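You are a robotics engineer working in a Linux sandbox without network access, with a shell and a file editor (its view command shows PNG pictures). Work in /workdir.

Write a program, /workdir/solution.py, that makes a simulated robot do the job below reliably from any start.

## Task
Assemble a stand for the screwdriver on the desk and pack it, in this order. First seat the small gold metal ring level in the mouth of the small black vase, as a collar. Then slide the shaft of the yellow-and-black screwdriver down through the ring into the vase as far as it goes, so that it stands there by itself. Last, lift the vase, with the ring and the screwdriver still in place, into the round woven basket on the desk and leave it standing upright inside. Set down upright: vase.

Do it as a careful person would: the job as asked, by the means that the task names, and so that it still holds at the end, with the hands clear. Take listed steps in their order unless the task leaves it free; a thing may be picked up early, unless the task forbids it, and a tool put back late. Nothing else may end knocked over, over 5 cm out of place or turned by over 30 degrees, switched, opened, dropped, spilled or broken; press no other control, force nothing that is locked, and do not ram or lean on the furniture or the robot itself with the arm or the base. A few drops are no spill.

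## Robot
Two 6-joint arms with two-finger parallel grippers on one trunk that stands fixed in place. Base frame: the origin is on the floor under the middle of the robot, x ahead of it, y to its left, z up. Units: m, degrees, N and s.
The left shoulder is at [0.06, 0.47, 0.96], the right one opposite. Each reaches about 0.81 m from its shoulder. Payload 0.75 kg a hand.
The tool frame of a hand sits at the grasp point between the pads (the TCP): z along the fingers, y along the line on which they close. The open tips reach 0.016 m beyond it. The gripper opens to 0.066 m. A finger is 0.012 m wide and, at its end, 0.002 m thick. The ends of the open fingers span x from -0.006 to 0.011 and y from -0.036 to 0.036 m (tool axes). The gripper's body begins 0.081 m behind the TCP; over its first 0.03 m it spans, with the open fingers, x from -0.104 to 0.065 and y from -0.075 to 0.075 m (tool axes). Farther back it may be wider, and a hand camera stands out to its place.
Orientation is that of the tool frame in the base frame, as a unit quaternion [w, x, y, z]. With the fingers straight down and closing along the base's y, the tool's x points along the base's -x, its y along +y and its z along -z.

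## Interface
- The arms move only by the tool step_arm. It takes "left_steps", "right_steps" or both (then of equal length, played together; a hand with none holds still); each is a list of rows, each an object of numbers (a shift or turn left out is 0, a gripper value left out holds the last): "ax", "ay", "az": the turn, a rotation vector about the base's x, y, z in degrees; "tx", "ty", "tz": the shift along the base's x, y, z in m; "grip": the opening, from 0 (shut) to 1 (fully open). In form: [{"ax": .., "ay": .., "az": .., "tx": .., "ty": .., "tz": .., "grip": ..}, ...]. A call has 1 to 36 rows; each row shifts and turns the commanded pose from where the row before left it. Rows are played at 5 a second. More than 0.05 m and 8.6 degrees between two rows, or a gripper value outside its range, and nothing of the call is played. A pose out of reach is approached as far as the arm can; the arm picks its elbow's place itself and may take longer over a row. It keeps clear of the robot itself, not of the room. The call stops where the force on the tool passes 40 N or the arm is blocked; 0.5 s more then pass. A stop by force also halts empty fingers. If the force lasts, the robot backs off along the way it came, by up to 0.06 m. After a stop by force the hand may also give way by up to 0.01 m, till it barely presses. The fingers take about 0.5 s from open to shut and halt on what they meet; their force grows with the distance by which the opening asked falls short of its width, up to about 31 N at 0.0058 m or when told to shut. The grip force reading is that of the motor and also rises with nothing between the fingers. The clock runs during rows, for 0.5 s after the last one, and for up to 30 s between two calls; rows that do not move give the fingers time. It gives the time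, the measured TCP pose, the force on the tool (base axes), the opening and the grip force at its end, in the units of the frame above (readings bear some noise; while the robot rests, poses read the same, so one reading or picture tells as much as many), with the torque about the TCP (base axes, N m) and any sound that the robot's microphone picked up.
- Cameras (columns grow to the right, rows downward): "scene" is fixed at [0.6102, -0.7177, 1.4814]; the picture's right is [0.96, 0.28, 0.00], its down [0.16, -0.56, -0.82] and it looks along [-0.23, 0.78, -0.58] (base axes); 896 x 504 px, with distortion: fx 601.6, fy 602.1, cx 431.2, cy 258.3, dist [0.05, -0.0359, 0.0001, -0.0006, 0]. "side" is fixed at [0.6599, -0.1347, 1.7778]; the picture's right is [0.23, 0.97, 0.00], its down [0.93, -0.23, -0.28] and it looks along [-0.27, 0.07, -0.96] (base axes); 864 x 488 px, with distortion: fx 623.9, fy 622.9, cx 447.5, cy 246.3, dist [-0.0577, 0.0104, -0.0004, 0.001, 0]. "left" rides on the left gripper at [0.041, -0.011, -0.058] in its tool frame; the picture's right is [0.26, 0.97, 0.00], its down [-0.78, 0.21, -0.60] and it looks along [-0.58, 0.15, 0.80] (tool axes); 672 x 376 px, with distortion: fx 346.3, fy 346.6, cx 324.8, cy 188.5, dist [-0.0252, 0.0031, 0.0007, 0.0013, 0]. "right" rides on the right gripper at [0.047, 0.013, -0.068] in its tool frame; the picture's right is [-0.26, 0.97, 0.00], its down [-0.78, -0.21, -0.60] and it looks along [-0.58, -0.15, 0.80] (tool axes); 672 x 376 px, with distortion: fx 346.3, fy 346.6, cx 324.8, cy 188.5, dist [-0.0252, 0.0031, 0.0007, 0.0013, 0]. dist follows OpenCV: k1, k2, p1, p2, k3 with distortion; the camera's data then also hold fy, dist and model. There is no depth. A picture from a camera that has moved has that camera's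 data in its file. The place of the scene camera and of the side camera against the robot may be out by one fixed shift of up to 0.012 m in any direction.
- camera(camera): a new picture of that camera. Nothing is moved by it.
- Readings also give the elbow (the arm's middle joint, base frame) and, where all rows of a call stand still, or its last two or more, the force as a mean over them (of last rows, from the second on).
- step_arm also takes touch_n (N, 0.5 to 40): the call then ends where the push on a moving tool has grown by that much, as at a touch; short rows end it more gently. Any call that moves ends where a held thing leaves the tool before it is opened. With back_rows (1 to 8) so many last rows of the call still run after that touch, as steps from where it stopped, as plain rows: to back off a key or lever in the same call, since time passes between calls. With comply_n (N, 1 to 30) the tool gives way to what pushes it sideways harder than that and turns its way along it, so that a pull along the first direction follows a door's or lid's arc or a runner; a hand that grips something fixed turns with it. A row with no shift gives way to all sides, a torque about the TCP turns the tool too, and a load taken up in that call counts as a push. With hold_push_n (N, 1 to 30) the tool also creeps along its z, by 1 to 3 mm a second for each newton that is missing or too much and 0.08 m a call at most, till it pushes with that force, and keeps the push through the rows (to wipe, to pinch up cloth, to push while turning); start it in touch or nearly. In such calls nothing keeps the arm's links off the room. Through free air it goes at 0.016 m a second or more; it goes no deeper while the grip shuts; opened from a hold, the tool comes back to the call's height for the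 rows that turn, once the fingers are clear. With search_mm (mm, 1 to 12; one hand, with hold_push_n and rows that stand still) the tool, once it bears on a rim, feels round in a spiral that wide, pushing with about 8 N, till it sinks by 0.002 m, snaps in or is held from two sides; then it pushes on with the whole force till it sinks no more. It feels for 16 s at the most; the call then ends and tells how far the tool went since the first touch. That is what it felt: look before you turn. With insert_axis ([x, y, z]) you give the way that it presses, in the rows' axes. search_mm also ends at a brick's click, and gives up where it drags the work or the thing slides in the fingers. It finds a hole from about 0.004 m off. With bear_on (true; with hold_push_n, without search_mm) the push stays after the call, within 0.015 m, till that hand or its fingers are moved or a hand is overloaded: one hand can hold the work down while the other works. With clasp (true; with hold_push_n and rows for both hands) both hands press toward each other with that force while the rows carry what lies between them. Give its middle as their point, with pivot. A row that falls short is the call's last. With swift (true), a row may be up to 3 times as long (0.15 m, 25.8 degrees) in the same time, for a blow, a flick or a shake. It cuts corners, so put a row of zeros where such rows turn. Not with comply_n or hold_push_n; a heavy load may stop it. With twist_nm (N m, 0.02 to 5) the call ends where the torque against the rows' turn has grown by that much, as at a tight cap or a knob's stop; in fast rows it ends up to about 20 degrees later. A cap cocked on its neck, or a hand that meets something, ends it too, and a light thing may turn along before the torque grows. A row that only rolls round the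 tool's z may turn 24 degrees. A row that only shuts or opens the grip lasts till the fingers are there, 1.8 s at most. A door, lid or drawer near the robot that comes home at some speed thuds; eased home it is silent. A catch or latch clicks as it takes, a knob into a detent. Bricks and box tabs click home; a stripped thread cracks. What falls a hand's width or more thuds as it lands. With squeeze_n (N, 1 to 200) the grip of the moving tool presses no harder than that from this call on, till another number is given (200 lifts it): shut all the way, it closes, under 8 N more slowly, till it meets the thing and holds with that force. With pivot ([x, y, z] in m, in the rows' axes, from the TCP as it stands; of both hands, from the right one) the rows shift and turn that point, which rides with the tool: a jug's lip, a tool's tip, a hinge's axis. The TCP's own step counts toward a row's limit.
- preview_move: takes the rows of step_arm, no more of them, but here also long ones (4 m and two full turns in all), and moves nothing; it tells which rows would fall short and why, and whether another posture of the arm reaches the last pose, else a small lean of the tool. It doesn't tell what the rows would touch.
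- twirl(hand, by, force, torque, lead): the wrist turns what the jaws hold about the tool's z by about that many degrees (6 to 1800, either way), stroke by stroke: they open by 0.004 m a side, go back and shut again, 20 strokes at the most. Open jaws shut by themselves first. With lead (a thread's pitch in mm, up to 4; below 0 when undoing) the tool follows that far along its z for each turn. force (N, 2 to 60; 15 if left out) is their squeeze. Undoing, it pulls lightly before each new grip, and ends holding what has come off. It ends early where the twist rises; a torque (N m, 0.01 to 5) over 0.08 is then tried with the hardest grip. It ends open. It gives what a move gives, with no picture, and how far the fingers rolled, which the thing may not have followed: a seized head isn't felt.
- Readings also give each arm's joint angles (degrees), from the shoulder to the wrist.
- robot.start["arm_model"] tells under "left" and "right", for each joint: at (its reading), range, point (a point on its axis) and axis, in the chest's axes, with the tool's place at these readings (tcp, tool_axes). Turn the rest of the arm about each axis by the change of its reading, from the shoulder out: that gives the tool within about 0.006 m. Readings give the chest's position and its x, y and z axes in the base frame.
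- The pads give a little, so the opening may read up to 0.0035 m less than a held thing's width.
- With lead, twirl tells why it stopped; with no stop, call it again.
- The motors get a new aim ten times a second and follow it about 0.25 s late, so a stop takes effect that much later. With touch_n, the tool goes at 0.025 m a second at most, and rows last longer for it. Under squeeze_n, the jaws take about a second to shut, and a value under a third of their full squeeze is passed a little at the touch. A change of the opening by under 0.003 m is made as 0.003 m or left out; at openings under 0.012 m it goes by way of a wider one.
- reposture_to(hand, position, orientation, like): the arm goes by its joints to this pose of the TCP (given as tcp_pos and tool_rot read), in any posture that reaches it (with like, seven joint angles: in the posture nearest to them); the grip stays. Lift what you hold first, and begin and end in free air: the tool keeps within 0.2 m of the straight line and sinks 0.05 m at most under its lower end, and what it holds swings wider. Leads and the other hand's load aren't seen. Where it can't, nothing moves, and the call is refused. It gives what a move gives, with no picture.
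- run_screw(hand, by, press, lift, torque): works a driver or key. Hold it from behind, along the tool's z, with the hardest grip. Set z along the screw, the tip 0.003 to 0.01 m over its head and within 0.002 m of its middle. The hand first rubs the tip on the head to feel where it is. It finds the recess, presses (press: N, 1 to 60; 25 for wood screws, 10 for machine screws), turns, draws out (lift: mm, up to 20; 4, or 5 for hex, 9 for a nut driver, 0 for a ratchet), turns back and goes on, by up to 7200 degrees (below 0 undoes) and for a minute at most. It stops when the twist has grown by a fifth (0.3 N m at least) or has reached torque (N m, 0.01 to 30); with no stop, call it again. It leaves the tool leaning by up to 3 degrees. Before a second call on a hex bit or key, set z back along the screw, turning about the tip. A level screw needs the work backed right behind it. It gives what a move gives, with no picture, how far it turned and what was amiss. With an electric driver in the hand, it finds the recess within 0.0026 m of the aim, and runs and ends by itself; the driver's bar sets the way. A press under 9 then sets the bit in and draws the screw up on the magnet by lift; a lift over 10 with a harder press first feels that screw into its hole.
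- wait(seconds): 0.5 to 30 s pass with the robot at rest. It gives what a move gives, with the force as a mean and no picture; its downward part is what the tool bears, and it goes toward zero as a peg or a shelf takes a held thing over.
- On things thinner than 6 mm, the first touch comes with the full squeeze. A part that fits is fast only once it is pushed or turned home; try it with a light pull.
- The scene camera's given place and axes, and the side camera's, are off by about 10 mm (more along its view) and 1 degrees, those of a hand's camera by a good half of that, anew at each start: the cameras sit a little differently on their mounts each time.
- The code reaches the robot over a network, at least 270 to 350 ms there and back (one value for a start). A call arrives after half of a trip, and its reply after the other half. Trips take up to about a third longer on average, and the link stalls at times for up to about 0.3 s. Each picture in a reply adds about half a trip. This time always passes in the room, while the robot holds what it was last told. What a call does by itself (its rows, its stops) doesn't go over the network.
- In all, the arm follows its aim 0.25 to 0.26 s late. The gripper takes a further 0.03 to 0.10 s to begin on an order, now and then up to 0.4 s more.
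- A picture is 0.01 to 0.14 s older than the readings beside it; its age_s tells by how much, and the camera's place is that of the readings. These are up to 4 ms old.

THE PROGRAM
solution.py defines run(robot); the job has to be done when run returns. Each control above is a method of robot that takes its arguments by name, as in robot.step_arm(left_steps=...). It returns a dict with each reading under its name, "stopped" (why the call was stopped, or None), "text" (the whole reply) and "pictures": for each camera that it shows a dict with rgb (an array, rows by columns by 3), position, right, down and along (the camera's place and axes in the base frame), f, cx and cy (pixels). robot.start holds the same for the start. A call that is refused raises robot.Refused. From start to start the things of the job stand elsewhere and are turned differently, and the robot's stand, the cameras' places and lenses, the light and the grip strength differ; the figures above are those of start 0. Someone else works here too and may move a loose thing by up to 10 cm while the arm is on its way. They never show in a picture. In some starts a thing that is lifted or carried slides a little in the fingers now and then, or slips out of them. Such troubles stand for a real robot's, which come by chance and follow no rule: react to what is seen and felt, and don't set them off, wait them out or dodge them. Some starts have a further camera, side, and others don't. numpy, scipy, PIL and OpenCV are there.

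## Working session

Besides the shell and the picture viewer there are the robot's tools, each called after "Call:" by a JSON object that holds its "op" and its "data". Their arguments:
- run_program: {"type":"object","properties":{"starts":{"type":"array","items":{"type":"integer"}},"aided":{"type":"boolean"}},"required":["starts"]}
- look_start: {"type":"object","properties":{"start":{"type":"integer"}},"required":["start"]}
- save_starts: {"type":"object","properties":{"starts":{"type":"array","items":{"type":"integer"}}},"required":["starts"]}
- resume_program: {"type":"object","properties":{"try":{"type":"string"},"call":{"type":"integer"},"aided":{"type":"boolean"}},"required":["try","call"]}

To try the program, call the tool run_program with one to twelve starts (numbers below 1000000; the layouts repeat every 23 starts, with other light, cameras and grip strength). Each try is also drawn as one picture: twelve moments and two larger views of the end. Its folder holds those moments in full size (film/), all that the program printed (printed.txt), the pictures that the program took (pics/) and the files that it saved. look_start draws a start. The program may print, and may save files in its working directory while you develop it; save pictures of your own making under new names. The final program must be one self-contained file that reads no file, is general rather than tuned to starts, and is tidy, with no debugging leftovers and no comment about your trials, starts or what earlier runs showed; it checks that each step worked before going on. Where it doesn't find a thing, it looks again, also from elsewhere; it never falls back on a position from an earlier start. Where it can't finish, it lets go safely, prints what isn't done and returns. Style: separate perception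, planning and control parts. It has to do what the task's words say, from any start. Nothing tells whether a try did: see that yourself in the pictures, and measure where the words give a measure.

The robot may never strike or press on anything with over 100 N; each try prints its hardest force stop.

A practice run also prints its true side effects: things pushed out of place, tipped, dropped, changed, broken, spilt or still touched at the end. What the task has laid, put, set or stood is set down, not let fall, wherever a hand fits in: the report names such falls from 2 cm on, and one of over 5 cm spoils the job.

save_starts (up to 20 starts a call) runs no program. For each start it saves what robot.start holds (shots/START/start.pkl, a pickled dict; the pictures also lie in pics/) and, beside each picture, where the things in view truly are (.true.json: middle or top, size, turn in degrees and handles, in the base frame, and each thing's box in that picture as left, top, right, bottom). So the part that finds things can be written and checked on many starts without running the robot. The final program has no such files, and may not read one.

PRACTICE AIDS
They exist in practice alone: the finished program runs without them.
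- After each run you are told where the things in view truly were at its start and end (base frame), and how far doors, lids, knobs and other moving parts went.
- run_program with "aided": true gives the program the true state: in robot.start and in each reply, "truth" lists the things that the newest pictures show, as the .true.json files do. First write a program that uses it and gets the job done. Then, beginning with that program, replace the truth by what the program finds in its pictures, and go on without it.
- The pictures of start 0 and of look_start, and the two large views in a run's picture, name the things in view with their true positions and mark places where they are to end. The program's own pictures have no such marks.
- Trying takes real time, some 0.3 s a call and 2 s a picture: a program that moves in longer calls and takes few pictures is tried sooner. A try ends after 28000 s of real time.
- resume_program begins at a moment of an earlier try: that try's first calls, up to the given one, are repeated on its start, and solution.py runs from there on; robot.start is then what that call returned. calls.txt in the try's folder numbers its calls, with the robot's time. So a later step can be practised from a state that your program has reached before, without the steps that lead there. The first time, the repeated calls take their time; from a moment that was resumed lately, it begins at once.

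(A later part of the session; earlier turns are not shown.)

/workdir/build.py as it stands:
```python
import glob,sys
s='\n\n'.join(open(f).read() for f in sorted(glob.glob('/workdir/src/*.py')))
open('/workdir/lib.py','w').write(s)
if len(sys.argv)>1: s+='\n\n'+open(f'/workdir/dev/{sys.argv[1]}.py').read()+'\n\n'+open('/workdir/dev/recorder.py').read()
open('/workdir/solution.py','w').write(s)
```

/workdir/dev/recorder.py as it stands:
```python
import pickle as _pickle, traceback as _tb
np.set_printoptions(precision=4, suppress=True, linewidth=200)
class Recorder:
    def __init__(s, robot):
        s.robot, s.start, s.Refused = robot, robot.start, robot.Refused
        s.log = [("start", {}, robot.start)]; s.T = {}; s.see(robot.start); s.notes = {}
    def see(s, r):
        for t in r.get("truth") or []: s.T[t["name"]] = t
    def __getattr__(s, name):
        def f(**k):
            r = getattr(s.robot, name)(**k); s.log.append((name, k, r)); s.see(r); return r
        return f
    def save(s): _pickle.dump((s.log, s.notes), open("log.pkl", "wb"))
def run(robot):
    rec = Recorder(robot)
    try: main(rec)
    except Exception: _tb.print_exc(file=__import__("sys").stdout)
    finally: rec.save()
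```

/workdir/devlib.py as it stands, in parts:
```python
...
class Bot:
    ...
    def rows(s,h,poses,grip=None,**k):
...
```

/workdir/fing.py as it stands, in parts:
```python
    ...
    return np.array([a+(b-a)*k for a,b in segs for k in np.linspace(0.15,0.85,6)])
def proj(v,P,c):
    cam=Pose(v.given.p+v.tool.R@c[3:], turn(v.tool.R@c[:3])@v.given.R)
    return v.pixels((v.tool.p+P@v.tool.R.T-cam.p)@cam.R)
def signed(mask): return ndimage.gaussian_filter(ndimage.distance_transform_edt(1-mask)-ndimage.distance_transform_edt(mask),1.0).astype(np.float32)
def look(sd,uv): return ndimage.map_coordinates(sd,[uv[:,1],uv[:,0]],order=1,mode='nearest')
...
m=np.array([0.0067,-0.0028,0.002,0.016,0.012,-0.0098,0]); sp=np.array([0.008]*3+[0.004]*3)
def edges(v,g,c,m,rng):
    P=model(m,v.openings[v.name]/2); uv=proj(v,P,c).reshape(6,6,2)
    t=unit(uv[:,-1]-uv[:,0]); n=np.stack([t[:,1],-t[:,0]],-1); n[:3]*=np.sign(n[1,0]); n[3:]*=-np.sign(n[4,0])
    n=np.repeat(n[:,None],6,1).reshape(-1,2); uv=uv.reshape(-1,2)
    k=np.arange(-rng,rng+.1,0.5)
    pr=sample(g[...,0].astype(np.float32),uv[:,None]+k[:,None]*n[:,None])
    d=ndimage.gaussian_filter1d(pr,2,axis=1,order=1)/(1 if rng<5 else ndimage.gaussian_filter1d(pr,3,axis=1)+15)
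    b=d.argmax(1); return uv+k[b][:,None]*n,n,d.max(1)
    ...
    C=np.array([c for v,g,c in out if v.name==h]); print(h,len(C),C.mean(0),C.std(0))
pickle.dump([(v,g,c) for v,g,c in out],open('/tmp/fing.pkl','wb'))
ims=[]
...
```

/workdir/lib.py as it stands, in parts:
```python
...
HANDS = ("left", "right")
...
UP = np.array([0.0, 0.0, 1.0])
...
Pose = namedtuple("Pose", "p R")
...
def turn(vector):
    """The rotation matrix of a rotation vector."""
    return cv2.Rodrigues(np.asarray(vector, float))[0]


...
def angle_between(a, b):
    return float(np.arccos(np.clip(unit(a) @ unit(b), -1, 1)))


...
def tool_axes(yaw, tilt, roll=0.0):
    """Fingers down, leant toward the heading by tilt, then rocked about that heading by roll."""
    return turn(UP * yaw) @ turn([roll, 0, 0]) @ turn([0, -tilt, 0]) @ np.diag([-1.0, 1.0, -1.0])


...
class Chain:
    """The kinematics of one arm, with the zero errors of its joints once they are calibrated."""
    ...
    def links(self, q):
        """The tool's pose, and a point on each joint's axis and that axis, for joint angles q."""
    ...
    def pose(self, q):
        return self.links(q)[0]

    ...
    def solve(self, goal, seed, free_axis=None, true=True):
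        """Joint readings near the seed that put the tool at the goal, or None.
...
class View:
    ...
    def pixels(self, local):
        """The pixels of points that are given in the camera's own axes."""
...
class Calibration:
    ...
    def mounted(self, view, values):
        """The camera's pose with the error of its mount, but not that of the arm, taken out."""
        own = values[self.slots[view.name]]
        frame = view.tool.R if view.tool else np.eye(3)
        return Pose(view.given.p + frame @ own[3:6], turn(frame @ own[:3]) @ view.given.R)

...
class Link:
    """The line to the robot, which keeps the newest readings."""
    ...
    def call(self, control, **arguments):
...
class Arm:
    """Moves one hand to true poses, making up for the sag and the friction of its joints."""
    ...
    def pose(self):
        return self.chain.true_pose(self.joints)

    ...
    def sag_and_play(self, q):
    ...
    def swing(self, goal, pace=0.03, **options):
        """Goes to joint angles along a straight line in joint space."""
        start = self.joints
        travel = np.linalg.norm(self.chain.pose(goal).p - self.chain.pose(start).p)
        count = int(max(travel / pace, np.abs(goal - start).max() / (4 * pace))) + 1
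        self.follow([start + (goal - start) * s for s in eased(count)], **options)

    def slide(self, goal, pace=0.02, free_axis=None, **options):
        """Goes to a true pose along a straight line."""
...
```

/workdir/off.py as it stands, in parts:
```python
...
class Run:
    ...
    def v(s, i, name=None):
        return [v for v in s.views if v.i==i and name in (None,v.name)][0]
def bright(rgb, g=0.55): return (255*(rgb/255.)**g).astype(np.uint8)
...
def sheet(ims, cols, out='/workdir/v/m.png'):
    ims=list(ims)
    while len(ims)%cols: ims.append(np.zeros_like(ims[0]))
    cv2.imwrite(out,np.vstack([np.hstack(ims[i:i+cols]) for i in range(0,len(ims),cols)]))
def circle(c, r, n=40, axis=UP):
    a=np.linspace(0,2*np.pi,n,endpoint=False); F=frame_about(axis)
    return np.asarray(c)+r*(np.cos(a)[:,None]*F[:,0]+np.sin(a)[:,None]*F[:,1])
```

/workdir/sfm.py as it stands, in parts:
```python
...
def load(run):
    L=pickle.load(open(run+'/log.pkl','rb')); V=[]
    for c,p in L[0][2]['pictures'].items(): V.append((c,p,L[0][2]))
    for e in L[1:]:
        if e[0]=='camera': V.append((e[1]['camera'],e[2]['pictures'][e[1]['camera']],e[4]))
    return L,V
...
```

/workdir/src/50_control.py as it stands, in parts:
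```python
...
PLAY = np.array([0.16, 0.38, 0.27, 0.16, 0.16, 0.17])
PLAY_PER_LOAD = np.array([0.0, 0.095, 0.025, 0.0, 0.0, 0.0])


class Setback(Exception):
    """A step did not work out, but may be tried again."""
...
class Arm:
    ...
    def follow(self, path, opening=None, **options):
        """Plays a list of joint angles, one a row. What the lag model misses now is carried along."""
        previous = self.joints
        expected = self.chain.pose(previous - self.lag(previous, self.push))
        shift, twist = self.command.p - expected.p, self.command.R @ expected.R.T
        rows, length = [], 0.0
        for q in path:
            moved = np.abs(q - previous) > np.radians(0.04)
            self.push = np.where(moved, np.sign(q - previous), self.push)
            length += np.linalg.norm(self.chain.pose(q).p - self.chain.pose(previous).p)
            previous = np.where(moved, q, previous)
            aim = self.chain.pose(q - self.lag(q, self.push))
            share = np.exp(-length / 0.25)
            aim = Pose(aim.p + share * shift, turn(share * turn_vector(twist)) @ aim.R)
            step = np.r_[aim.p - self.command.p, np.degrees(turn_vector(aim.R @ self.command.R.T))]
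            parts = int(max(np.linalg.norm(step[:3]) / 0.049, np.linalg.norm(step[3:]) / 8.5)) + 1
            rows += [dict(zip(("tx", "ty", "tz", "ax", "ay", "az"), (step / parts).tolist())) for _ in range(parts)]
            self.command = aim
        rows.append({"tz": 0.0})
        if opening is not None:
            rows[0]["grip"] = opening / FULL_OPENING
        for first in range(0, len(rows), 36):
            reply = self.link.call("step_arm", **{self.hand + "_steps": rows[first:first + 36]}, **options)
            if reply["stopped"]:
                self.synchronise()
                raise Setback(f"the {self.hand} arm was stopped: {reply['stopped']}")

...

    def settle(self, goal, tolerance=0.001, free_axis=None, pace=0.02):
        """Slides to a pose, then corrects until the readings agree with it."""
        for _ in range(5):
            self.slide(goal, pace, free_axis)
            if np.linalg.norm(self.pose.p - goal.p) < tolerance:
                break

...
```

View /workdir/v/m.png

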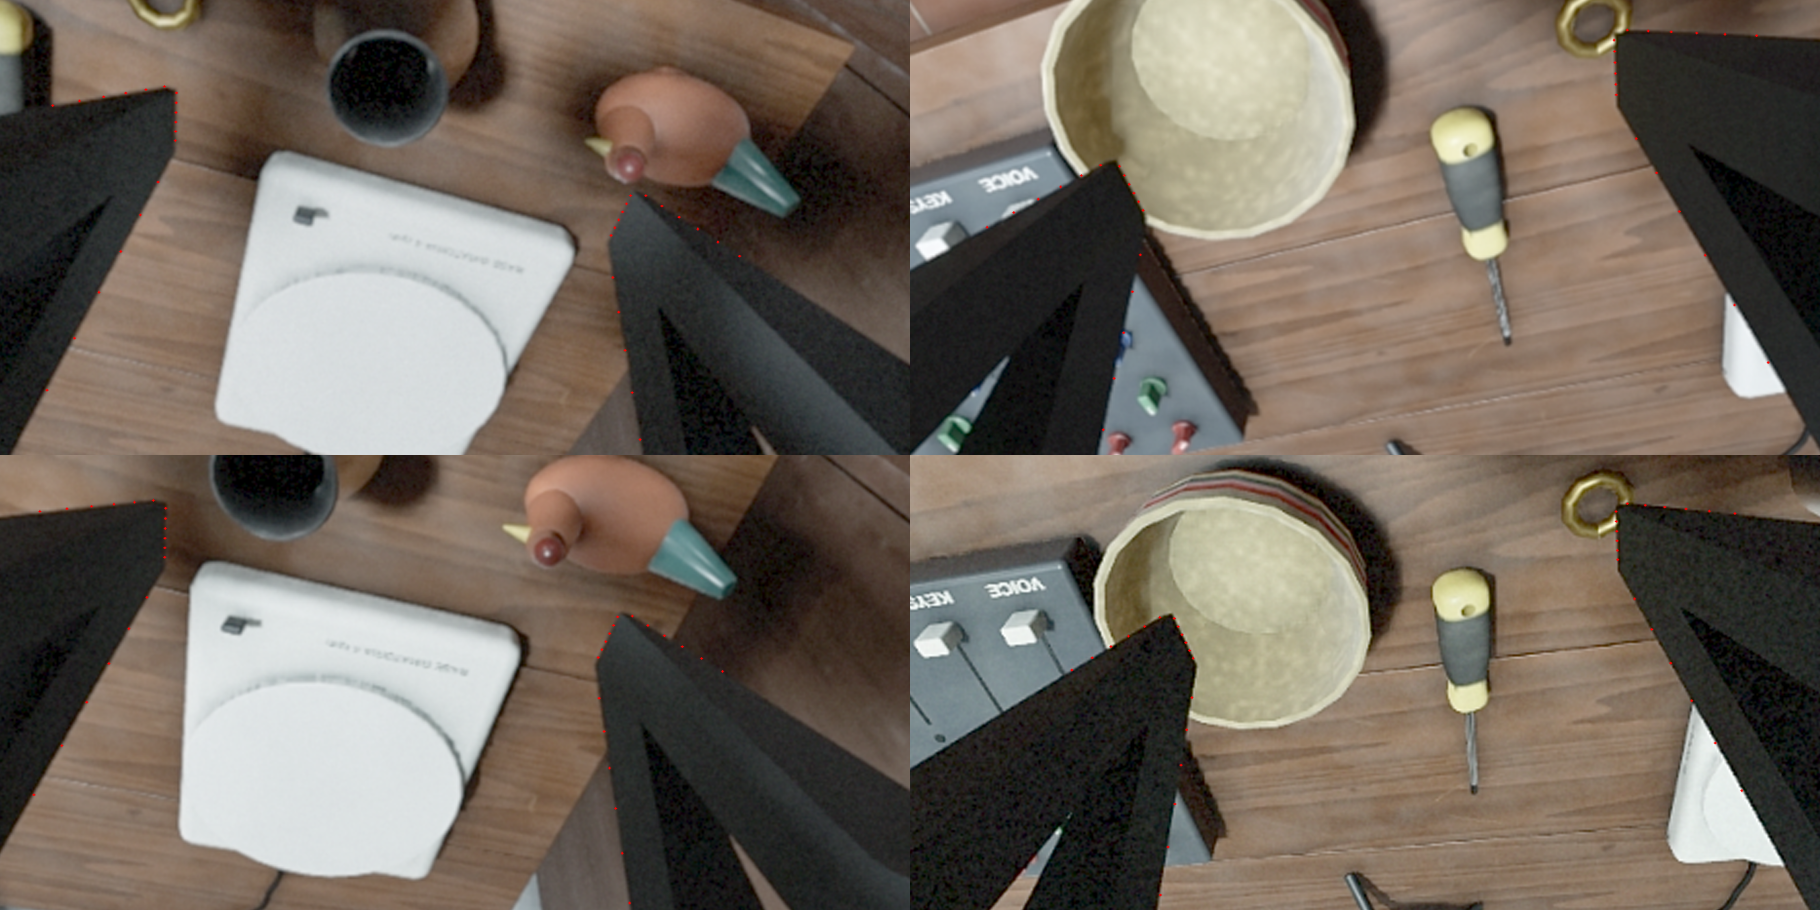

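```bash
cd /workdir && cat > fing2.py <<'EOF'
from off import *
from scipy.sparse import lil_matrix
src=open('fing.py').read(); exec(src[src.index('def proj'):src.index('def signed')])
out=[list(o) for o in pickle.load(open('/tmp/fing.pkl','rb'))]
base=np.array([[0.0145,0.008,-0.01],[0.0075,0.001,0.016],[-0.0028,0,0.016],[-0.0098,0,-0.03]])
def verts(m,v):
    W=base[None]+m.reshape(2,4,3); sg=1 if v.name=='right' else -1   # finger 0 = the one near the camera
    half=v.openings[v.name]/2
    W=W.copy(); W[...,1]=(W[...,1]+half)*np.array([sg,-sg])[:,None]
    return W if sg<0 else W[::-1]
def model(m,v):
    W=verts(m,v); k=np.linspace(0.15,0.85,6)[:,None]
    return (W[:,:-1,None]+k*np.diff(W,axis=1)[:,:,None]).reshape(-1,3)
exec(src[src.index('def edges'):src.index('out=[]')].replace('model(m,v.openings[v.name]/2)','model(m,v)'))
sp=np.array([0.007]*3+[0.004]*3)
old=np.array([9.4822,-1.1568,-0.7922,16.0845,6.4715,-8.8646,-0.1808])*.001
m=np.tile((np.array([[old[3],old[4]+old[6],-.01],[old[0],old[6]-.0004,.016],[old[1],old[6],.016],[old[5],old[6],-.03]])-base).ravel(),2)
for it in range(3):
    E=[edges(v,g,c,m,3) for v,g,c in out]
    def res(x):
        mm=x[:24]*0.001; C=x[24:].reshape(-1,6)
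        return np.concatenate([np.r_[2*np.sum((proj(v,model(mm,v),c*sp)-e)*n,1)*(w>1.2),c] for (v,_,_),c,(e,n,w) in zip(out,C,E)]+[x[:24]/1.5])
    S=lil_matrix((42*len(out)+24,24+6*len(out)),dtype=int); S[:,:24]=1
    for i in range(len(out)): S[42*i:42*i+42,24+6*i:30+6*i]=1
    r=least_squares(res,np.r_[m*1000,np.ravel([c/sp for _,_,c in out])],jac_sparsity=S,loss='soft_l1',max_nfev=60,x_scale='jac')
    m=r.x[:24]*.001; C=r.x[24:].reshape(-1,6)*sp
    for o,c in zip(out,C): o[2]=c
    print(np.median(np.abs(r.fun[:-24].reshape(-1,42)[:,:36]/2).mean(1)))
print(((base[None]+m.reshape(2,4,3))*1000).round(1).tolist())
for h in HANDS:
    C=np.array([c for v,g,c in out if v.name==h]); print(h,len(C),C.mean(0),C.std(0))
EOF
time python3 fing2.py
```

```text
0.17087084744946474
0.13799999399298646
0.11572277041156306
[[[14.6, 10.2, -9.4], [9.9, -0.3, 14.2], [0.1, -0.6, 13.3], [-14.6, 3.5, -29.4]], [[14.3, 9.7, -9.6], [8.9, -0.5, 15.8], [-0.8, -1.0, 14.7], [-14.4, 1.9, -29.3]]]
left 21 [ 0.     -0.0003  0.0022 -0.0002  0.0005  0.0011] [0.0059 0.0049 0.0071 0.0041 0.0036 0.0043]
right 25 [ 0.0004  0.0002  0.0013 -0.0001  0.     -0.0003] [0.0062 0.0044 0.0044 0.0036 0.0029 0.0038]
real	0m20.163s
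user	0m19.510s
sys	0m0.304s
```

```bash
cd /workdir && cat > t1.py <<'EOF'
from off import *
ims=[]
for name in ('006_start2','006_start9'):
    r=Run(name)
    for i in (92,94):
        v=r.v(i); im=bright(v.rgb)[...,::-1].copy()
        for tilt,col in ((0,(255,0,0)),(20,(0,0,255)),(35,(0,255,0))):
            d=np.array([-np.cos(np.radians(tilt)),0,np.sin(np.radians(tilt))])
            P=np.array([0.003,0,0.005])+np.linspace(0,0.139,15)[:,None]*d
            cam=r.cal.mounted(v,r.cal.values)
            for u in v.pixels((v.tool.p+P@v.tool.R.T-cam.p)@cam.R): cv2.circle(im,(int(u[0]),int(u[1])),2,col,-1)
        ims.append(im)
sheet(ims,2)
EOF
python3 t1.py
```

```text
(no output)
```

View /workdir/v/m.png

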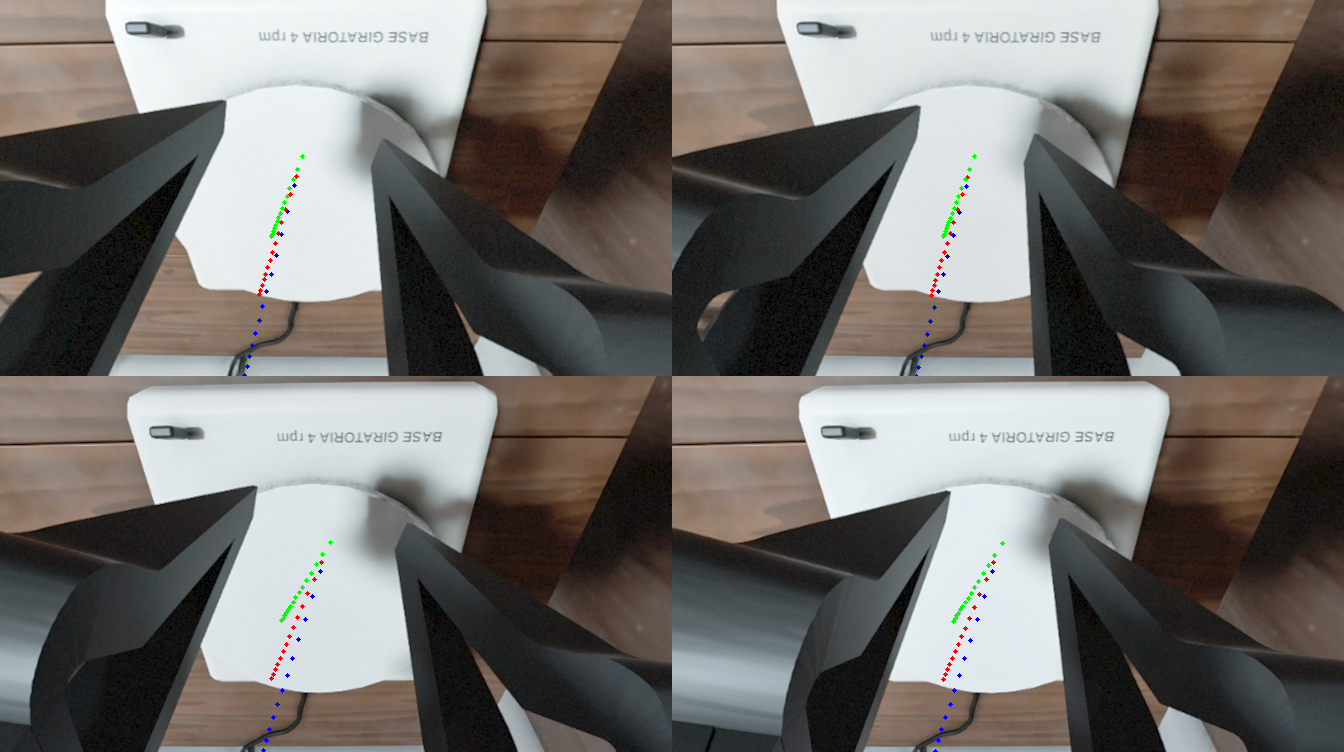

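```bash
cd /workdir && cat > t2.py <<'EOF'
from off import *
np.set_printoptions(precision=2, suppress=True, linewidth=200, formatter={'float':lambda x:'%6.2f'%x})
def trace(r, h):
    ch=r.chains[h]; cmd=None; out=[]
    class L: pass
    for i,(n,k,rep) in enumerate(r.log):
        if n=='reposture_to' and k['hand']==h:
            w,x,y,z=k['orientation']; cmd=Pose(np.array(k['position']),Rotation.from_quat([x,y,z,w]).as_matrix())
        elif n=='step_arm' and h+'_steps' in k:
            for row in k[h+'_steps']:
                cmd=Pose(cmd.p+[row.get(a,0) for a in('tx','ty','tz')], turn(np.radians([row.get(a,0) for a in ('ax','ay','az')]))@cmd.R)
        else: continue
        a=Arm.__new__(Arm); a.link=L(); a.link.reading=rep; a.hand=h; a.chain=ch; a.payload=0
        q=a.joints; aim=ch.solve(cmd,q,true=False)
        out.append((i,q,aim,*a.sag_and_play(q),rep))
    return out
if __name__=='__main__':
  r=Run(sys.argv[1]); t=trace(r,sys.argv[2]); lo,hi=map(int,sys.argv[3:5])
  for (i0,q0,a0,*_),(i,q,a,sag,play,rep) in zip(t,t[1:]):
    if lo<=i<=hi and a is not None and a0 is not None:
        print(i,'daim',np.degrees(a-a0),'dq',np.degrees(q-q0),'push',(sag-(q-a))/play)
EOF
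python3 t2.py 006_start2 right 42 66; python3 t2.py 006_start2 left 77 85
```

```text
42 daim [ -0.72   7.10   7.79  -1.58 -11.60   3.29] dq [ -0.18   4.71   7.70  -1.69 -11.51   3.40] push [ -1.77   0.75   2.16  -1.86  -2.00   1.33]
43 daim [ -0.19  -3.03   0.26   0.38  -0.14  -0.45] dq [ -0.26  -0.29   0.12   0.08  -0.19  -0.30] push [ -1.35  -1.28   2.53  -0.02  -1.70   0.44]
44 daim [  0.39  -0.06   0.16  -0.03   0.03   0.54] dq [  0.11  -0.32   0.15  -0.00  -0.04   0.20] push [  0.38  -1.09   2.57  -0.20  -1.26   2.43]
45 daim [ -0.37   2.99  -0.03  -0.02   0.39  -0.01] dq [  0.02   0.54   0.44  -0.09   0.02   0.50] push [ -2.03   0.73   1.33   0.26   1.04  -0.54]
47 daim [  7.58  -8.86  -7.48  16.06  15.09 -49.76] dq [  7.17  -6.70  -6.89  15.59  15.11 -49.50] push [  0.54  -0.94  -0.21   2.59   0.85  -2.08]
49 daim [ -0.49   7.18  14.56  -1.47 -28.37   1.20] dq [ -0.34   4.64  14.06  -0.88 -27.84   0.60] push [ -0.43   1.01   1.07  -1.03  -2.04   1.45]
50 daim [  0.46  -2.79   0.01  -0.23  -0.24   0.29] dq [  0.24  -0.36   0.45  -0.02  -0.64   0.30] push [  0.93  -0.83  -0.11  -2.40   0.49   1.41]
51 daim [ -0.42   2.87  -1.20  -0.21   0.73  -0.00] dq [ -0.07   0.51  -0.74  -0.49   0.37  -0.00] push [ -1.26   0.96  -1.33  -0.65   2.77   1.38]
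52 daim [ -0.03  -2.93   1.04   0.59   0.04  -0.00] dq [ -0.04  -0.41   0.03   0.29   0.42   0.20] push [ -1.23  -0.95   1.35   1.24   0.37   0.18]
54 daim [  0.02  -5.84 -13.41   0.43  18.46  -1.34] dq [ -0.03  -5.88 -12.82   0.42  18.58  -0.90] push [ -0.91  -0.95  -0.14   1.28  -0.37  -2.39]
56 daim [  7.45 -20.34  54.34  -2.97 -78.14  -1.54] dq [  7.08 -20.90  53.90  -3.92 -78.00  -0.80] push [  1.38  -1.05   0.92   7.26   0.24  -6.74]
58 daim [  0.04  15.11  -7.31   1.95  -1.48  -1.42] dq [  0.10  13.30  -6.86   1.40  -1.42  -0.90] push [  0.99   0.75  -0.37  10.72  -0.24  -9.83]
59 daim [ -0.41  -2.58   0.96  -0.01  -0.01  -0.32] dq [ -0.04  -0.51   0.18   2.40  -0.07  -2.70] push [ -1.35  -1.03   1.75  -4.36   0.18   4.15]
60 daim [  0.43   2.60   0.04  -0.04   0.39   0.68] dq [  0.02   0.52   0.06  -0.70   0.09   1.40] push [  1.23   0.75   1.70  -0.22   2.07  -0.08]
61 daim [  0.03  -2.60  -0.01  -0.12  -0.00  -0.71] dq [  0.07  -0.41   0.23  -1.20   0.01   0.30] push [  1.02  -1.13   1.03   6.52   2.00  -6.03]
63 daim [ -0.41   7.09  -9.52   0.17  -1.51   0.15] dq [ -0.29   4.85  -8.77   0.90  -1.32  -0.70] push [  0.30   0.85  -0.95   1.99   0.89  -1.04]
64 daim [  0.56  -2.50  -0.02   0.04   0.51   0.50] dq [  0.27  -0.04  -0.38  -1.30   0.60   1.80] push [  2.10  -1.15   0.04  10.33   0.34  -8.68]
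65 daim [ -0.45  -0.01   1.12  -0.09  -0.75  -0.72] dq [ -0.10  -0.11   0.54   0.10  -0.79  -1.10] push [ -0.04  -1.07   1.60   9.15   0.60  -6.43]
66 daim [ -0.02   2.56  -0.91  -0.03   0.69   0.91] dq [ -0.03   0.43  -0.03   0.10   0.09   0.80] push [  0.02   0.67  -0.80   8.36   4.28  -5.76]
77 daim [ -0.22   7.25  -0.87   0.03  -6.69  -0.68] dq [ -0.44   7.73  -1.80   0.28  -6.39  -0.60] push [ -0.06   1.02  -0.36   0.08  -0.63  -0.38]
78 daim [  0.52  -2.66   1.57  -0.55  -0.26   0.57] dq [  0.43  -0.49   1.12  -0.49  -0.24   0.50] push [  0.49  -0.86   0.83  -0.26  -0.77   0.03]
79 daim [ -0.55   2.48  -1.08   0.58  -0.01  -0.60] dq [ -0.45   0.23  -0.26   0.38  -0.19  -0.60] push [ -0.12   1.08  -1.32   0.96   0.34   0.01]
80 daim [  0.54  -2.40  -0.05  -0.44   0.49   0.67] dq [  0.31  -0.03  -0.43  -0.20   0.44   0.40] push [  1.32  -0.95  -0.30  -0.57   0.61   1.62]
82 daim [  3.74  -7.32  13.89 -10.26 -17.69  38.10] dq [  3.68  -7.45  13.26  -9.81 -17.40  37.70] push [  1.72  -1.02   1.36  -3.01  -0.67   3.95]
83 daim [  0.05  -0.11  -0.81  -0.38   0.38   0.38] dq [  0.22  -0.09  -0.05  -0.69   0.13   1.00] push [  0.70  -1.04  -0.63  -1.07   0.94   0.29]
84 daim [ -0.48  -0.02  -0.00   0.63  -0.39  -0.96] dq [ -0.12  -0.06  -0.09   0.09  -0.17  -0.70] push [ -1.56  -1.00  -0.40   2.30  -0.42  -1.23]
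85 daim [ -0.04   2.23   0.83   0.22   0.41   0.41] dq [ -0.01   0.04   0.40   0.33   0.28   0.30] push [ -1.78   1.02   0.75   1.58   0.36  -0.58]
```

```bash
cd /workdir && cat > dev/fine.py <<'EOF'
def main(rec):
    link = Link(rec); chains = {h: Chain(rec.start, h) for h in HANDS}
    a = Arm(link, "left", chains["left"])
    Arm(link, "right", chains["right"]).swing(np.radians((25,-15,95,0,85,0)))
    g = Pose(np.array([0.38, 0.1, 1.02]), tool_axes(np.radians(-45), 0)); a.swing(a.chain.solve(g, a.joints))
    a.slide(Pose(g.p - 0.03 * UP, g.R))
    for ax, n, s in (("tz", 16, -0.0007), ("tx", 16, 0.001), ("tx", 24, -0.001), ("ty", 20, 0.001), ("ax", 10, 0.3), ("tz", 8, 0.0)):
        for i in range(n): link.call("step_arm", left_steps=[{ax: s}, {"tz": 0.0}])
    link.call("wait", seconds=5); link.call("wait", seconds=5)
    link.call("step_arm", left_steps=[{"tz": 0.0}])
EOF
python3 build.py fine
```

```text
(no output)
```

Call:
{"op": "run_program", "data": {"starts": [2]}}

```text
start 2: the program ran to its end; ended at 135 s after 102 calls; force stops 0; side effects: none; picture: runs/007_start2/film.png
truly, at the start (base frame, m): throwing ring middle [0.4, 0.01, 0.805], turned 0.0 degrees; clay vase middle [0.37, 0.13, 0.855], turned 0.0 degrees; cross screwdriver middle [0.53, -0.07, 0.815], turned 0.0 degrees; coiled basket middle [0.408, -0.193, 0.835], turned 95.0 degrees; clay hen middle [0.38, 0.29, 0.848], turned -90.0 degrees; display turntable switch middle [0.486, 0.11, 0.846], turned to -0.0 degrees (shut 0.0, open 36.0); voice fader middle [0.402, -0.32, 0.85], slid to 0.0 (shut 0.0, open 0.064); display turntable plate middle [0.61, 0.18, 0.841], turned to 0.0 degrees (shut 0.0, open 360.0); display turntable middle [0.59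, 0.18, 0.817], turned -90.0 degrees; keys fader middle [0.402, -0.376, 0.85], slid to 0.0 (shut 0.0, open 0.064); voice bass knob middle [0.51, -0.32, 0.85], turned to 130.0 degrees (shut 0.0, open 260.0); tape fader middle [0.402, -0.432, 0.85], slid to 0.0 (shut 0.0, open 0.064); voice treble knob middle [0.562, -0.32, 0.85], turned to 130.0 degrees (shut 0.0, open 260.0); keys bass knob middle [0.51, -0.376, 0.85], turned to 130.0 degrees (shut 0.0, open 260.0)
truly, at the end (base frame, m): throwing ring middle [0.4, 0.01, 0.805], turned 0.0 degrees; clay vase middle [0.37, 0.13, 0.855], turned 0.0 degrees; cross screwdriver middle [0.53, -0.07, 0.815], turned 0.0 degrees; coiled basket middle [0.408, -0.193, 0.835], turned 95.0 degrees; display turntable switch middle [0.486, 0.11, 0.846], turned to -0.0 degrees (shut 0.0, open 36.0); clay hen middle [0.38, 0.29, 0.848], turned -90.0 degrees; display turntable middle [0.59, 0.18, 0.817], turned -90.0 degrees; display turntable plate middle [0.61, 0.18, 0.841], turned to 0.0 degrees (shut 0.0, open 360.0); voice fader middle [0.402, -0.32, 0.85], slid to 0.0 (shut 0.0, open 0.064); keys fader middle [0.402, -0.376, 0.85], slid to 0.0 (shut 0.0, open 0.064); tape fader middle [0.402, -0.432, 0.85], slid to 0.0 (shut 0.0, open 0.064); voice bass knob middle [0.51, -0.32, 0.85], turned to 130.0 degrees (shut 0.0, open 260.0); main fader middle [0.402, -0.488, 0.85], slid to 0.0 (shut 0.0, open 0.064); keys bass knob middle [0.51, -0.376, 0.85], turned to 130.0 degrees (shut 0.0, open 260.0); tape bass knob middle [0.51, -0.432, 0.85], turned to 130.0 degrees (shut 0.0, open 260.0); voice treble knob middle [0.562, -0.32, 0.85], turned to 130.0 degrees (shut 0.0, open 260.0)
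truly, parts that move: display turntable switch turns from 0 (shut) to 36 (open) degrees: -0 at the start, -0 to -0 on the way, -0 at the end; voice fader slides from 0 (shut) to 64 (open) mm: 0 at the start, 0 to 0 on the way, 0 at the end; display turntable plate turns from 0 (shut) to 360 (open) degrees: 0 at the start, 0 to 0 on the way, 0 at the end; keys fader slides from 0 (shut) to 64 (open) mm: 0 at the start, 0 to 0 on the way, 0 at the end; voice bass knob turns from 0 (shut) to 260 (open) degrees: 130 at the start, 130 to 130 on the way, 130 at the end; tape fader slides from 0 (shut) to 64 (open) mm: 0 at the start, 0 to 0 on the way, 0 at the end; voice treble knob turns from 0 (shut) to 260 (open) degrees: 130 at the start, 130 to 130 on the way, 130 at the end; keys bass knob turns from 0 (shut) to 260 (open) degrees: 130 at the start, 130 to 130 on the way, 130 at the end
```

```bash
cd /workdir && cat > t3.py <<'EOF'
from t2 import *
from PIL import Image, ImageDraw
def plot(series, W=900, H=220):
    im=np.full((H,W,3),255,np.uint8); lo=min(np.min(s) for s,_ in series); hi=max(np.max(s) for s,_ in series)
    for s,c in series:
        p=np.c_[np.linspace(40,W-5,len(s)),H-10-(np.array(s)-lo)/(hi-lo+1e-9)*(H-20)].astype(np.int32)
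        cv2.polylines(im,[p],False,c,1,cv2.LINE_AA)
        for u in p: cv2.circle(im,tuple(int(x) for x in u),2,c,-1)
    cv2.putText(im,'%.2f'%hi,(0,14),0,0.45,(0,0,0)); cv2.putText(im,'%.2f'%lo,(0,H-4),0,0.45,(0,0,0)); return im
if __name__=='__main__':
    r=Run('007_start2'); t=trace(r,'left')[2:]; ch=r.chains['left']
    Q=np.degrees([x[1] for x in t]); A=np.degrees([x[2] for x in t]); S=np.degrees([x[3] for x in t])
    P=1000*np.array([ch.pose(x[1]).p for x in t]); C=1000*np.array([ch.pose(x[2]).p for x in t])
    ims=[plot([(Q[:,j],(0,0,255)),(A[:,j]+S[:,j],(255,0,0))]) for j in range(6)]+[plot([(P[:,j],(0,0,255)),(C[:,j],(255,0,0))]) for j in range(3)]
    sheet(ims,2)
EOF
python3 t3.py
```

```text
(no output)
```

View /workdir/v/m.png

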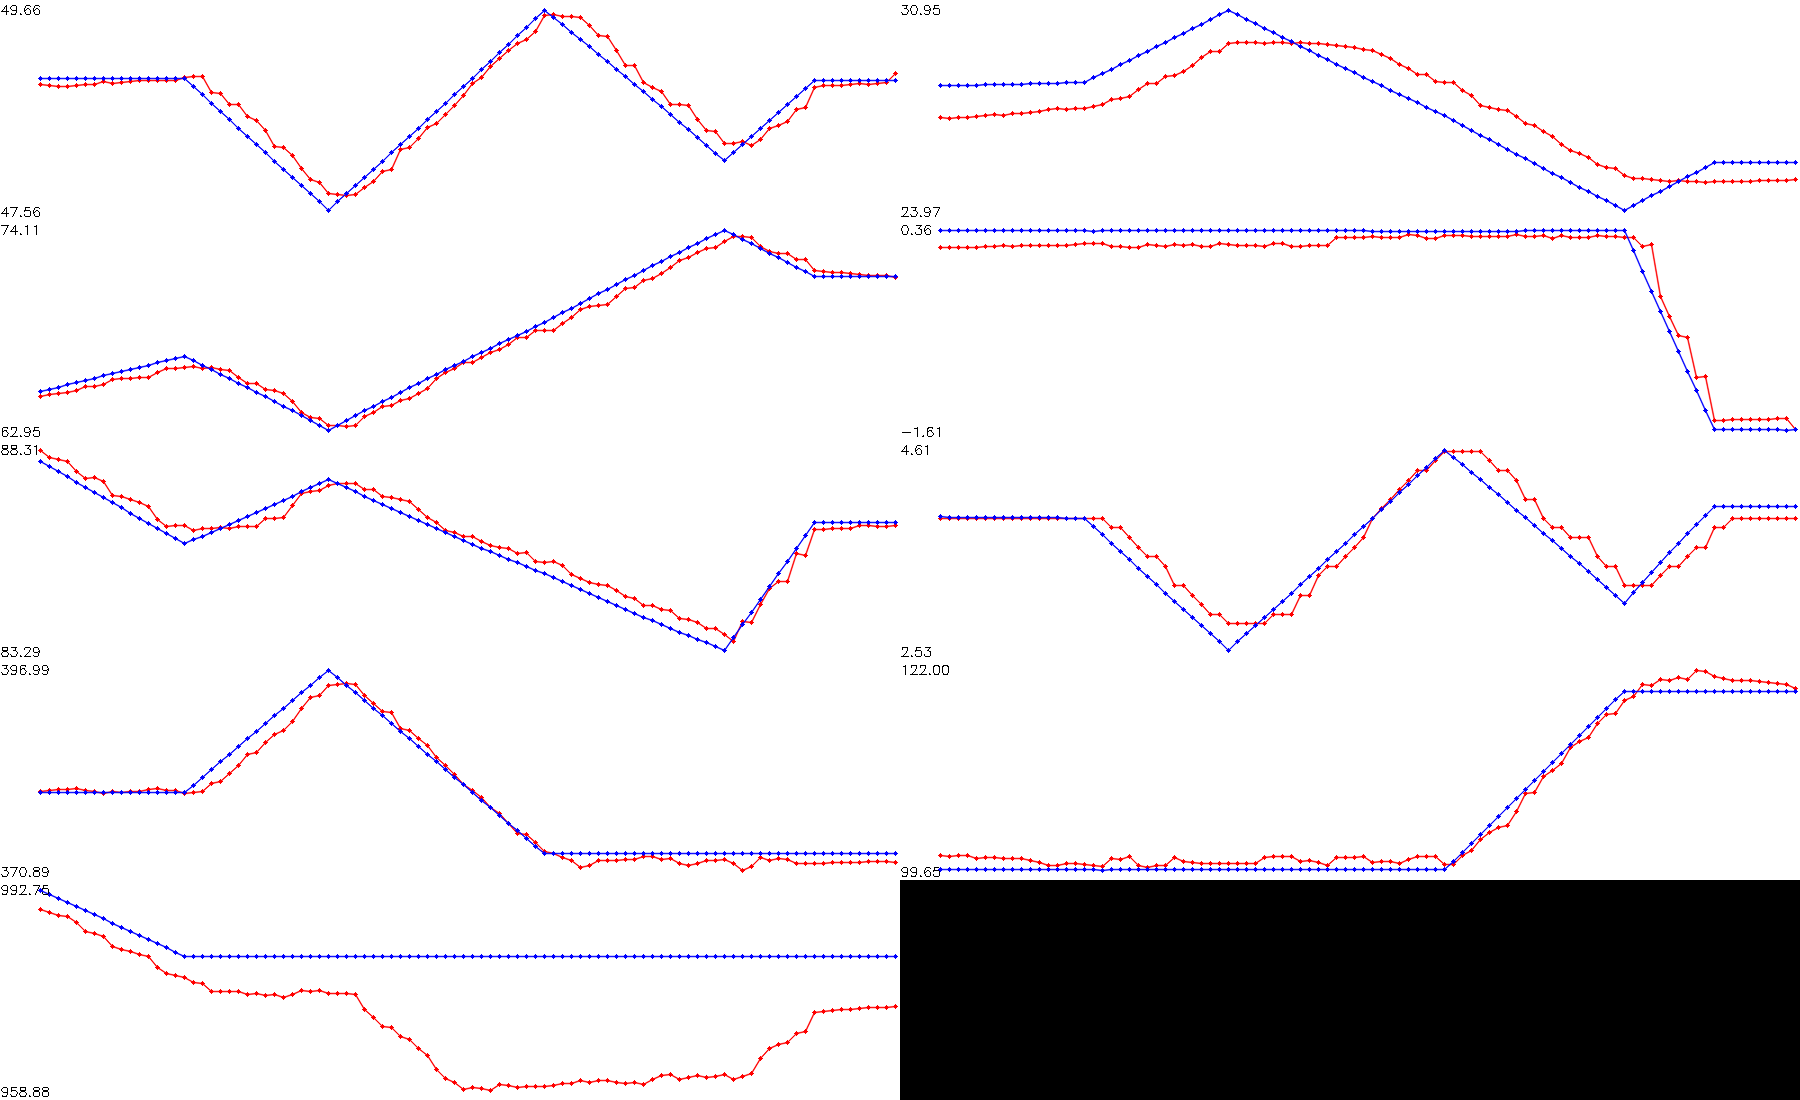

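```bash
cd /workdir && python3 - <<'EOF'
s=open('src/50_control.py').read()
s=s.replace('''            moved = np.abs(q - previous) > np.radians(0.04)
            self.push = np.where(moved, np.sign(q - previous), self.push)
            length += np.linalg.norm(self.chain.pose(q).p - self.chain.pose(previous).p)
            previous = np.where(moved, q, previous)
''','''            self.push = np.clip(self.push + (q - previous) / TAKE_UP, -1, 1)
            length += np.linalg.norm(self.chain.pose(q).p - self.chain.pose(previous).p)
            previous = q
''')
s=s.replace('''PLAY_PER_LOAD = np.array([0.0, 0.095, 0.025, 0.0, 0.0, 0.0])
''','''PLAY_PER_LOAD = np.array([0.0, 0.095, 0.025, 0.0, 0.0, 0.0])
TAKE_UP = np.radians([0.15, 0.2, 0.2, 0.2, 0.2, 0.2])  # the travel over which half of the play is taken up
NIMBLE = np.array([0.7, 0.15, 0.8, 1.0, 1.0, 0.3])  # how much each joint is used for the last millimetres
''')
s=s.replace('''    def settle(self''','''    def nudge(self, shift, point):
        """Shifts a point that rides with the tool by a few millimetres, sparing the sticky shoulder."""
        q = self.joints
        _, points, axes = self.chain.links(q + self.chain.zero_error)
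        jacobian = np.cross(axes, point - points).T * NIMBLE
        self.follow([q + NIMBLE * (jacobian.T @ np.linalg.solve(jacobian @ jacobian.T + 1e-4 * np.eye(3), shift))])

    def settle(self''')
open('src/50_control.py','w').write(s)
EOF
cat > dev/fine.py <<'EOF'
def main(rec):
    link = Link(rec); chains = {h: Chain(rec.start, h) for h in HANDS}
    L = Arm(link, "left", chains["left"]); R = Arm(link, "right", chains["right"])
    R.swing(np.radians((25,-15,95,0,85,0)))
    rng = np.random.default_rng(0)
    for a, p0, Rm, seed in ((L, [0.38, 0.1, 1.0], tool_axes(np.radians(-45), 0), (45,10,80,0,80,0)), (R, [0.38, 0.05, 1.08], tool_axes(np.radians(60), np.radians(70)), (55,10,80,0,20,0))):
        g = Pose(np.array(p0), Rm); a.swing(a.chain.solve(g, np.radians(seed), None if a is L else UP))
        for mode in "AB":
            E = []
            for k in range(6):
                g = Pose(np.array(p0) + rng.uniform(-0.015, 0.015, 3), Rm); e = []; fa = None if a is L else UP
                a.slide(g, free_axis=fa)
                for i in range(5):
                    e.append(np.linalg.norm(g.p - a.pose.p))
                    if mode == "A": a.slide(g, free_axis=fa)
                    else: a.nudge(g.p - a.pose.p, a.pose.p)
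                e.append(np.linalg.norm(g.p - a.pose.p)); e.append(np.radians(angle_between(a.pose.R[:, 2], Rm[:, 2])) * 3.28)
                E.append(e)
            print(a.hand, mode, " | ".join(" ".join("%.1f" % (1000 * x) for x in e) for e in E))
        if a is L: L.swing(np.radians((55,-25,100,0,85,0)))
EOF
python3 build.py fine
```

```text
(no output)
```

Call:
{"op": "run_program", "data": {"starts": [2]}}

```text
start 2: the program ran to its end; ended at 193 s after 150 calls; force stops 0; side effects: none; picture: runs/008_start2/film.png
truly, at the start (base frame, m): throwing ring middle [0.4, 0.01, 0.805], turned 0.0 degrees; clay vase middle [0.37, 0.13, 0.855], turned 0.0 degrees; cross screwdriver middle [0.53, -0.07, 0.815], turned 0.0 degrees; coiled basket middle [0.408, -0.193, 0.835], turned 95.0 degrees; clay hen middle [0.38, 0.29, 0.848], turned -90.0 degrees; display turntable switch middle [0.486, 0.11, 0.846], turned to -0.0 degrees (shut 0.0, open 36.0); voice fader middle [0.402, -0.32, 0.85], slid to 0.0 (shut 0.0, open 0.064); display turntable plate middle [0.61, 0.18, 0.841], turned to 0.0 degrees (shut 0.0, open 360.0); display turntable middle [0.59, 0.18, 0.817], turned -90.0 degrees; keys fader middle [0.402, -0.376, 0.85], slid to 0.0 (shut 0.0, open 0.064); voice bass knob middle [0.51, -0.32, 0.85], turned to 130.0 degrees (shut 0.0, open 260.0); tape fader middle [0.402, -0.432, 0.85], slid to 0.0 (shut 0.0, open 0.064); voice treble knob middle [0.562, -0.32, 0.85], turned to 130.0 degrees (shut 0.0, open 260.0); keys bass knob middle [0.51, -0.376, 0.85], turned to 130.0 degrees (shut 0.0, open 260.0)
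truly, at the end (base frame, m): throwing ring middle [0.4, 0.01, 0.805], turned 0.0 degrees; clay vase middle [0.37, 0.13, 0.855], turned 0.0 degrees; cross screwdriver middle [0.53, -0.07, 0.815], turned 0.0 degrees; coiled basket middle [0.408, -0.193, 0.835], turned 95.0 degrees; display turntable switch middle [0.486, 0.11, 0.846], turned to -0.0 degrees (shut 0.0, open 36.0); clay hen middle [0.38, 0.29, 0.848], turned -90.0 degrees; display turntable plate middle [0.61, 0.18, 0.841], turned to 0.0 degrees (shut 0.0, open 360.0); display turntable middle [0.59, 0.18, 0.817], turned -90.0 degrees
truly, parts that move: display turntable switch turns from 0 (shut) to 36 (open) degrees: -0 at the start, -0 to -0 on the way, -0 at the end; voice fader slides from 0 (shut) to 64 (open) mm: 0 at the start, 0 to 0 on the way, 0 at the end; display turntable plate turns from 0 (shut) to 360 (open) degrees: 0 at the start, 0 to 0 on the way, 0 at the end; keys fader slides from 0 (shut) to 64 (open) mm: 0 at the start, 0 to 0 on the way, 0 at the end; voice bass knob turns from 0 (shut) to 260 (open) degrees: 130 at the start, 130 to 130 on the way, 130 at the end; tape fader slides from 0 (shut) to 64 (open) mm: 0 at the start, 0 to 0 on the way, 0 at the end; voice treble knob turns from 0 (shut) to 260 (open) degrees: 130 at the start, 130 to 130 on the way, 130 at the end; keys bass knob turns from 0 (shut) to 260 (open) degrees: 130 at the start, 130 to 130 on the way, 130 at the end
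left A 1.4 2.0 4.8 7.2 3.0 1.7 0.1 | 1.1 2.2 2.9 1.0 0.7 2.2 0.1 | 2.8 3.6 4.0 1.8 1.1 1.5 0.4 | 1.0 1.0 1.4 0.7 3.5 1.3 0.5 | 2.0 1.4 1.6 3.2 2.9 2.7 0.5 | 1.8 0.7 0.7 0.4 0.8 1.7 0.3
left B 1.7 2.5 1.3 1.3 1.1 1.0 0.1 | 1.9 1.3 1.6 1.7 0.8 1.6 0.3 | 1.6 1.2 1.1 2.3 0.9 2.0 0.4 | 4.8 0.9 1.5 0.7 0.7 1.7 0.2 | 3.2 0.5 0.6 0.5 0.9 0.9 0.6 | 1.8 3.5 1.2 1.3 1.9 0.4 0.3
right A 1.0 2.5 0.8 1.6 1.9 0.3 0.7 | 6.4 3.9 4.4 5.7 2.0 2.1 1.3 | 2.9 1.4 3.4 4.9 1.4 0.9 2.0 | 1.6 1.9 2.8 2.7 0.9 4.2 2.8 | 1.6 1.4 2.2 3.1 1.3 1.4 0.1 | 1.2 1.8 1.9 0.6 0.4 1.6 0.4
right B 2.7 1.9 4.9 2.6 1.7 1.4 1.7 | 1.8 1.1 1.2 2.1 1.4 3.3 2.5 | 1.8 1.1 2.2 2.7 0.5 2.0 1.9 | 2.8 1.4 1.3 3.6 1.0 1.5 2.0 | 5.3 1.8 4.6 4.4 1.5 1.5 0.4 | 1.9 0.5 0.9 3.4 1.0 1.4 0.6
```

```bash
cd /workdir && python3 t2.py 008_start2 left 41 64 | cut -c1-170
```

```text
41 daim [  0.68   4.52  -2.32   0.21  -1.69   1.03] dq [  0.73   2.83  -1.18   0.01  -2.00   0.70] push [  1.19   1.33  -2.61   0.65   1.29   2.53]
42 daim [  0.00  -0.11  -0.25  -0.00   0.01  -0.00] dq [  0.06   0.39  -1.01  -0.02   0.20   0.10] push [  0.83   0.92  -0.61   0.75   0.15   1.94]
43 daim [ -0.08  -0.11   0.37  -0.05   0.85  -0.00] dq [  0.02   0.04  -0.06   0.01   0.43   0.30] push [  0.23   0.80   0.51   0.36   2.80   0.15]
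44 daim [ -0.11  -0.03   0.28  -0.08   0.21   0.00] dq [  0.01  -0.01   0.15   0.00   0.45   0.00] push [ -0.51   0.78   0.84  -0.17   1.29   0.15]
45 daim [ -0.13   0.05  -0.18  -0.09  -0.41   0.00] dq [ -0.07   0.03   0.01   0.01  -0.05  -0.10] push [ -0.85   0.80   0.33  -0.83  -0.97   0.74]
46 daim [ -0.02  -0.00  -0.32  -0.02  -0.25   0.00] dq [ -0.10   0.01  -0.13   0.00  -0.33  -0.10] push [ -0.36   0.79  -0.17  -0.93  -0.48   1.33]
47 daim [ -0.10  -4.58   0.81   0.18   2.39  -0.34] dq [ -0.10  -2.60   0.33   0.00   2.13   0.00] push [ -0.33  -0.88   1.09   0.20   1.14  -0.64]
48 daim [  0.14   0.22   0.38   0.11  -0.71   0.00] dq [  0.00  -0.03   0.40   0.00  -0.24  -0.00] push [  0.53  -0.67   1.03   0.86  -1.82  -0.64]
49 daim [  0.13   0.05  -0.15   0.10  -0.25  -0.00] dq [  0.21  -0.04   0.02   0.00   0.04   0.00] push [  0.08  -0.60   0.58   1.48  -3.65  -0.64]
50 daim [ -0.18   0.09  -0.07  -0.13  -0.35   0.00] dq [ -0.01  -0.04  -0.00  -0.00  -0.78   0.00] push [ -1.00  -0.49   0.40   0.66  -0.90  -0.63]
51 daim [ -0.16  -0.06   0.23  -0.13   0.57   0.00] dq [ -0.16  -0.01   0.09  -0.02   0.14  -0.10] push [ -1.03  -0.53   0.77   0.03   1.74  -0.04]
52 daim [  0.09  -0.04   0.01   0.07   0.22   0.00] dq [  0.00  -0.04   0.32   0.00   0.04   0.00] push [ -0.49  -0.53  -0.04   0.44   2.89  -0.04]
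53 daim [ -0.76   6.47 -10.08   0.21   5.25  -0.91] dq [ -0.63   4.81  -9.82   0.13   5.58  -0.60] push [ -1.29   0.89  -0.72   0.92   0.84  -1.88]
54 daim [ -0.02  -0.20  -0.19  -0.03   0.44   0.00] dq [ -0.06  -0.01  -0.03  -0.02   0.18  -0.10] push [ -1.06   0.74  -1.14   0.86   2.47  -1.29]
55 daim [  0.06  -0.14  -0.16   0.04   0.26   0.00] dq [ -0.00  -0.00  -0.07  -0.00   0.43   0.00] push [ -0.66   0.63  -1.38   1.13   1.43  -1.28]
56 daim [  0.07  -0.01  -0.12   0.05  -0.24   0.00] dq [  0.00   0.03  -0.60   0.00   0.18  -0.00] push [ -0.27   0.59  -0.12   1.42  -1.20  -1.28]
57 daim [  0.06   0.21   1.07   0.04  -0.35  -0.00] dq [ -0.00  -0.00   0.54   0.10  -0.16  -0.30] push [  0.12   0.76   1.27   1.06  -2.41   0.47]
58 daim [  0.01  -0.01  -0.33   0.00  -0.16   0.00] dq [  0.01   0.03   0.18   0.00  -0.58   0.00] push [  0.10   0.73  -0.06   1.04   0.25   0.47]
59 daim [ -1.72  -2.83   2.76  -0.17  -2.38  -1.40] dq [ -1.49  -0.99   2.43  -0.10  -1.97  -1.00] push [ -1.33  -0.78   0.81   0.58  -2.30  -1.87]
60 daim [ -0.09   0.60   0.68  -0.14  -1.07   0.00] dq [ -0.14  -0.04   1.08   0.02  -1.46  -0.10] push [ -1.00  -0.25  -0.23  -0.43   0.15  -1.27]
61 daim [  0.02  -0.10  -0.43   0.01   0.20  -0.00] dq [ -0.03  -0.02  -0.43  -0.01   0.38  -0.10] push [ -0.73  -0.32  -0.23  -0.28  -0.96  -0.68]
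62 daim [  0.07   0.17   0.52   0.05  -0.31  -0.00] dq [ -0.02  -0.00   0.29  -0.01  -0.40   0.00] push [ -0.23  -0.18   0.37   0.06  -0.38  -0.68]
63 daim [  0.09  -0.03   0.01   0.07   0.21  -0.00] dq [  0.01  -0.02   0.10   0.00  -0.09   0.00] push [  0.31  -0.19   0.11   0.47   1.48  -0.69]
64 daim [  0.08  -0.08  -0.18   0.06   0.29   0.00] dq [  0.02  -0.04  -0.02   0.01   0.60  -0.20] push [  0.72  -0.22  -0.29   0.79  -0.47   0.49]
```

```bash
cd /workdir && python3 - <<'EOF'
s=open('src/50_control.py').read()
s=s.replace('''        rows.append({"tz": 0.0})
        if opening''','''        if FLUSH[0] == 1:
            rows += [dict(zip(("ax", "ay", "az"), (k * self.command.R[:, 2]).tolist())) for k in (1.6, -1.6)]
        rows += [{"tz": 0.0}] * (6 if FLUSH[0] == 2 else 1)
        if opening''')
s+='\nFLUSH=[0]\n'
open('src/50_control.py','w').write(s)
s=open('dev/fine.py').read()
s=s.replace('for mode in "AB":','for mode in "12":\n            FLUSH[0]=int(mode)')
open('dev/fine.py','w').write(s)
EOF
python3 build.py fine
```

```text
(no output)
```

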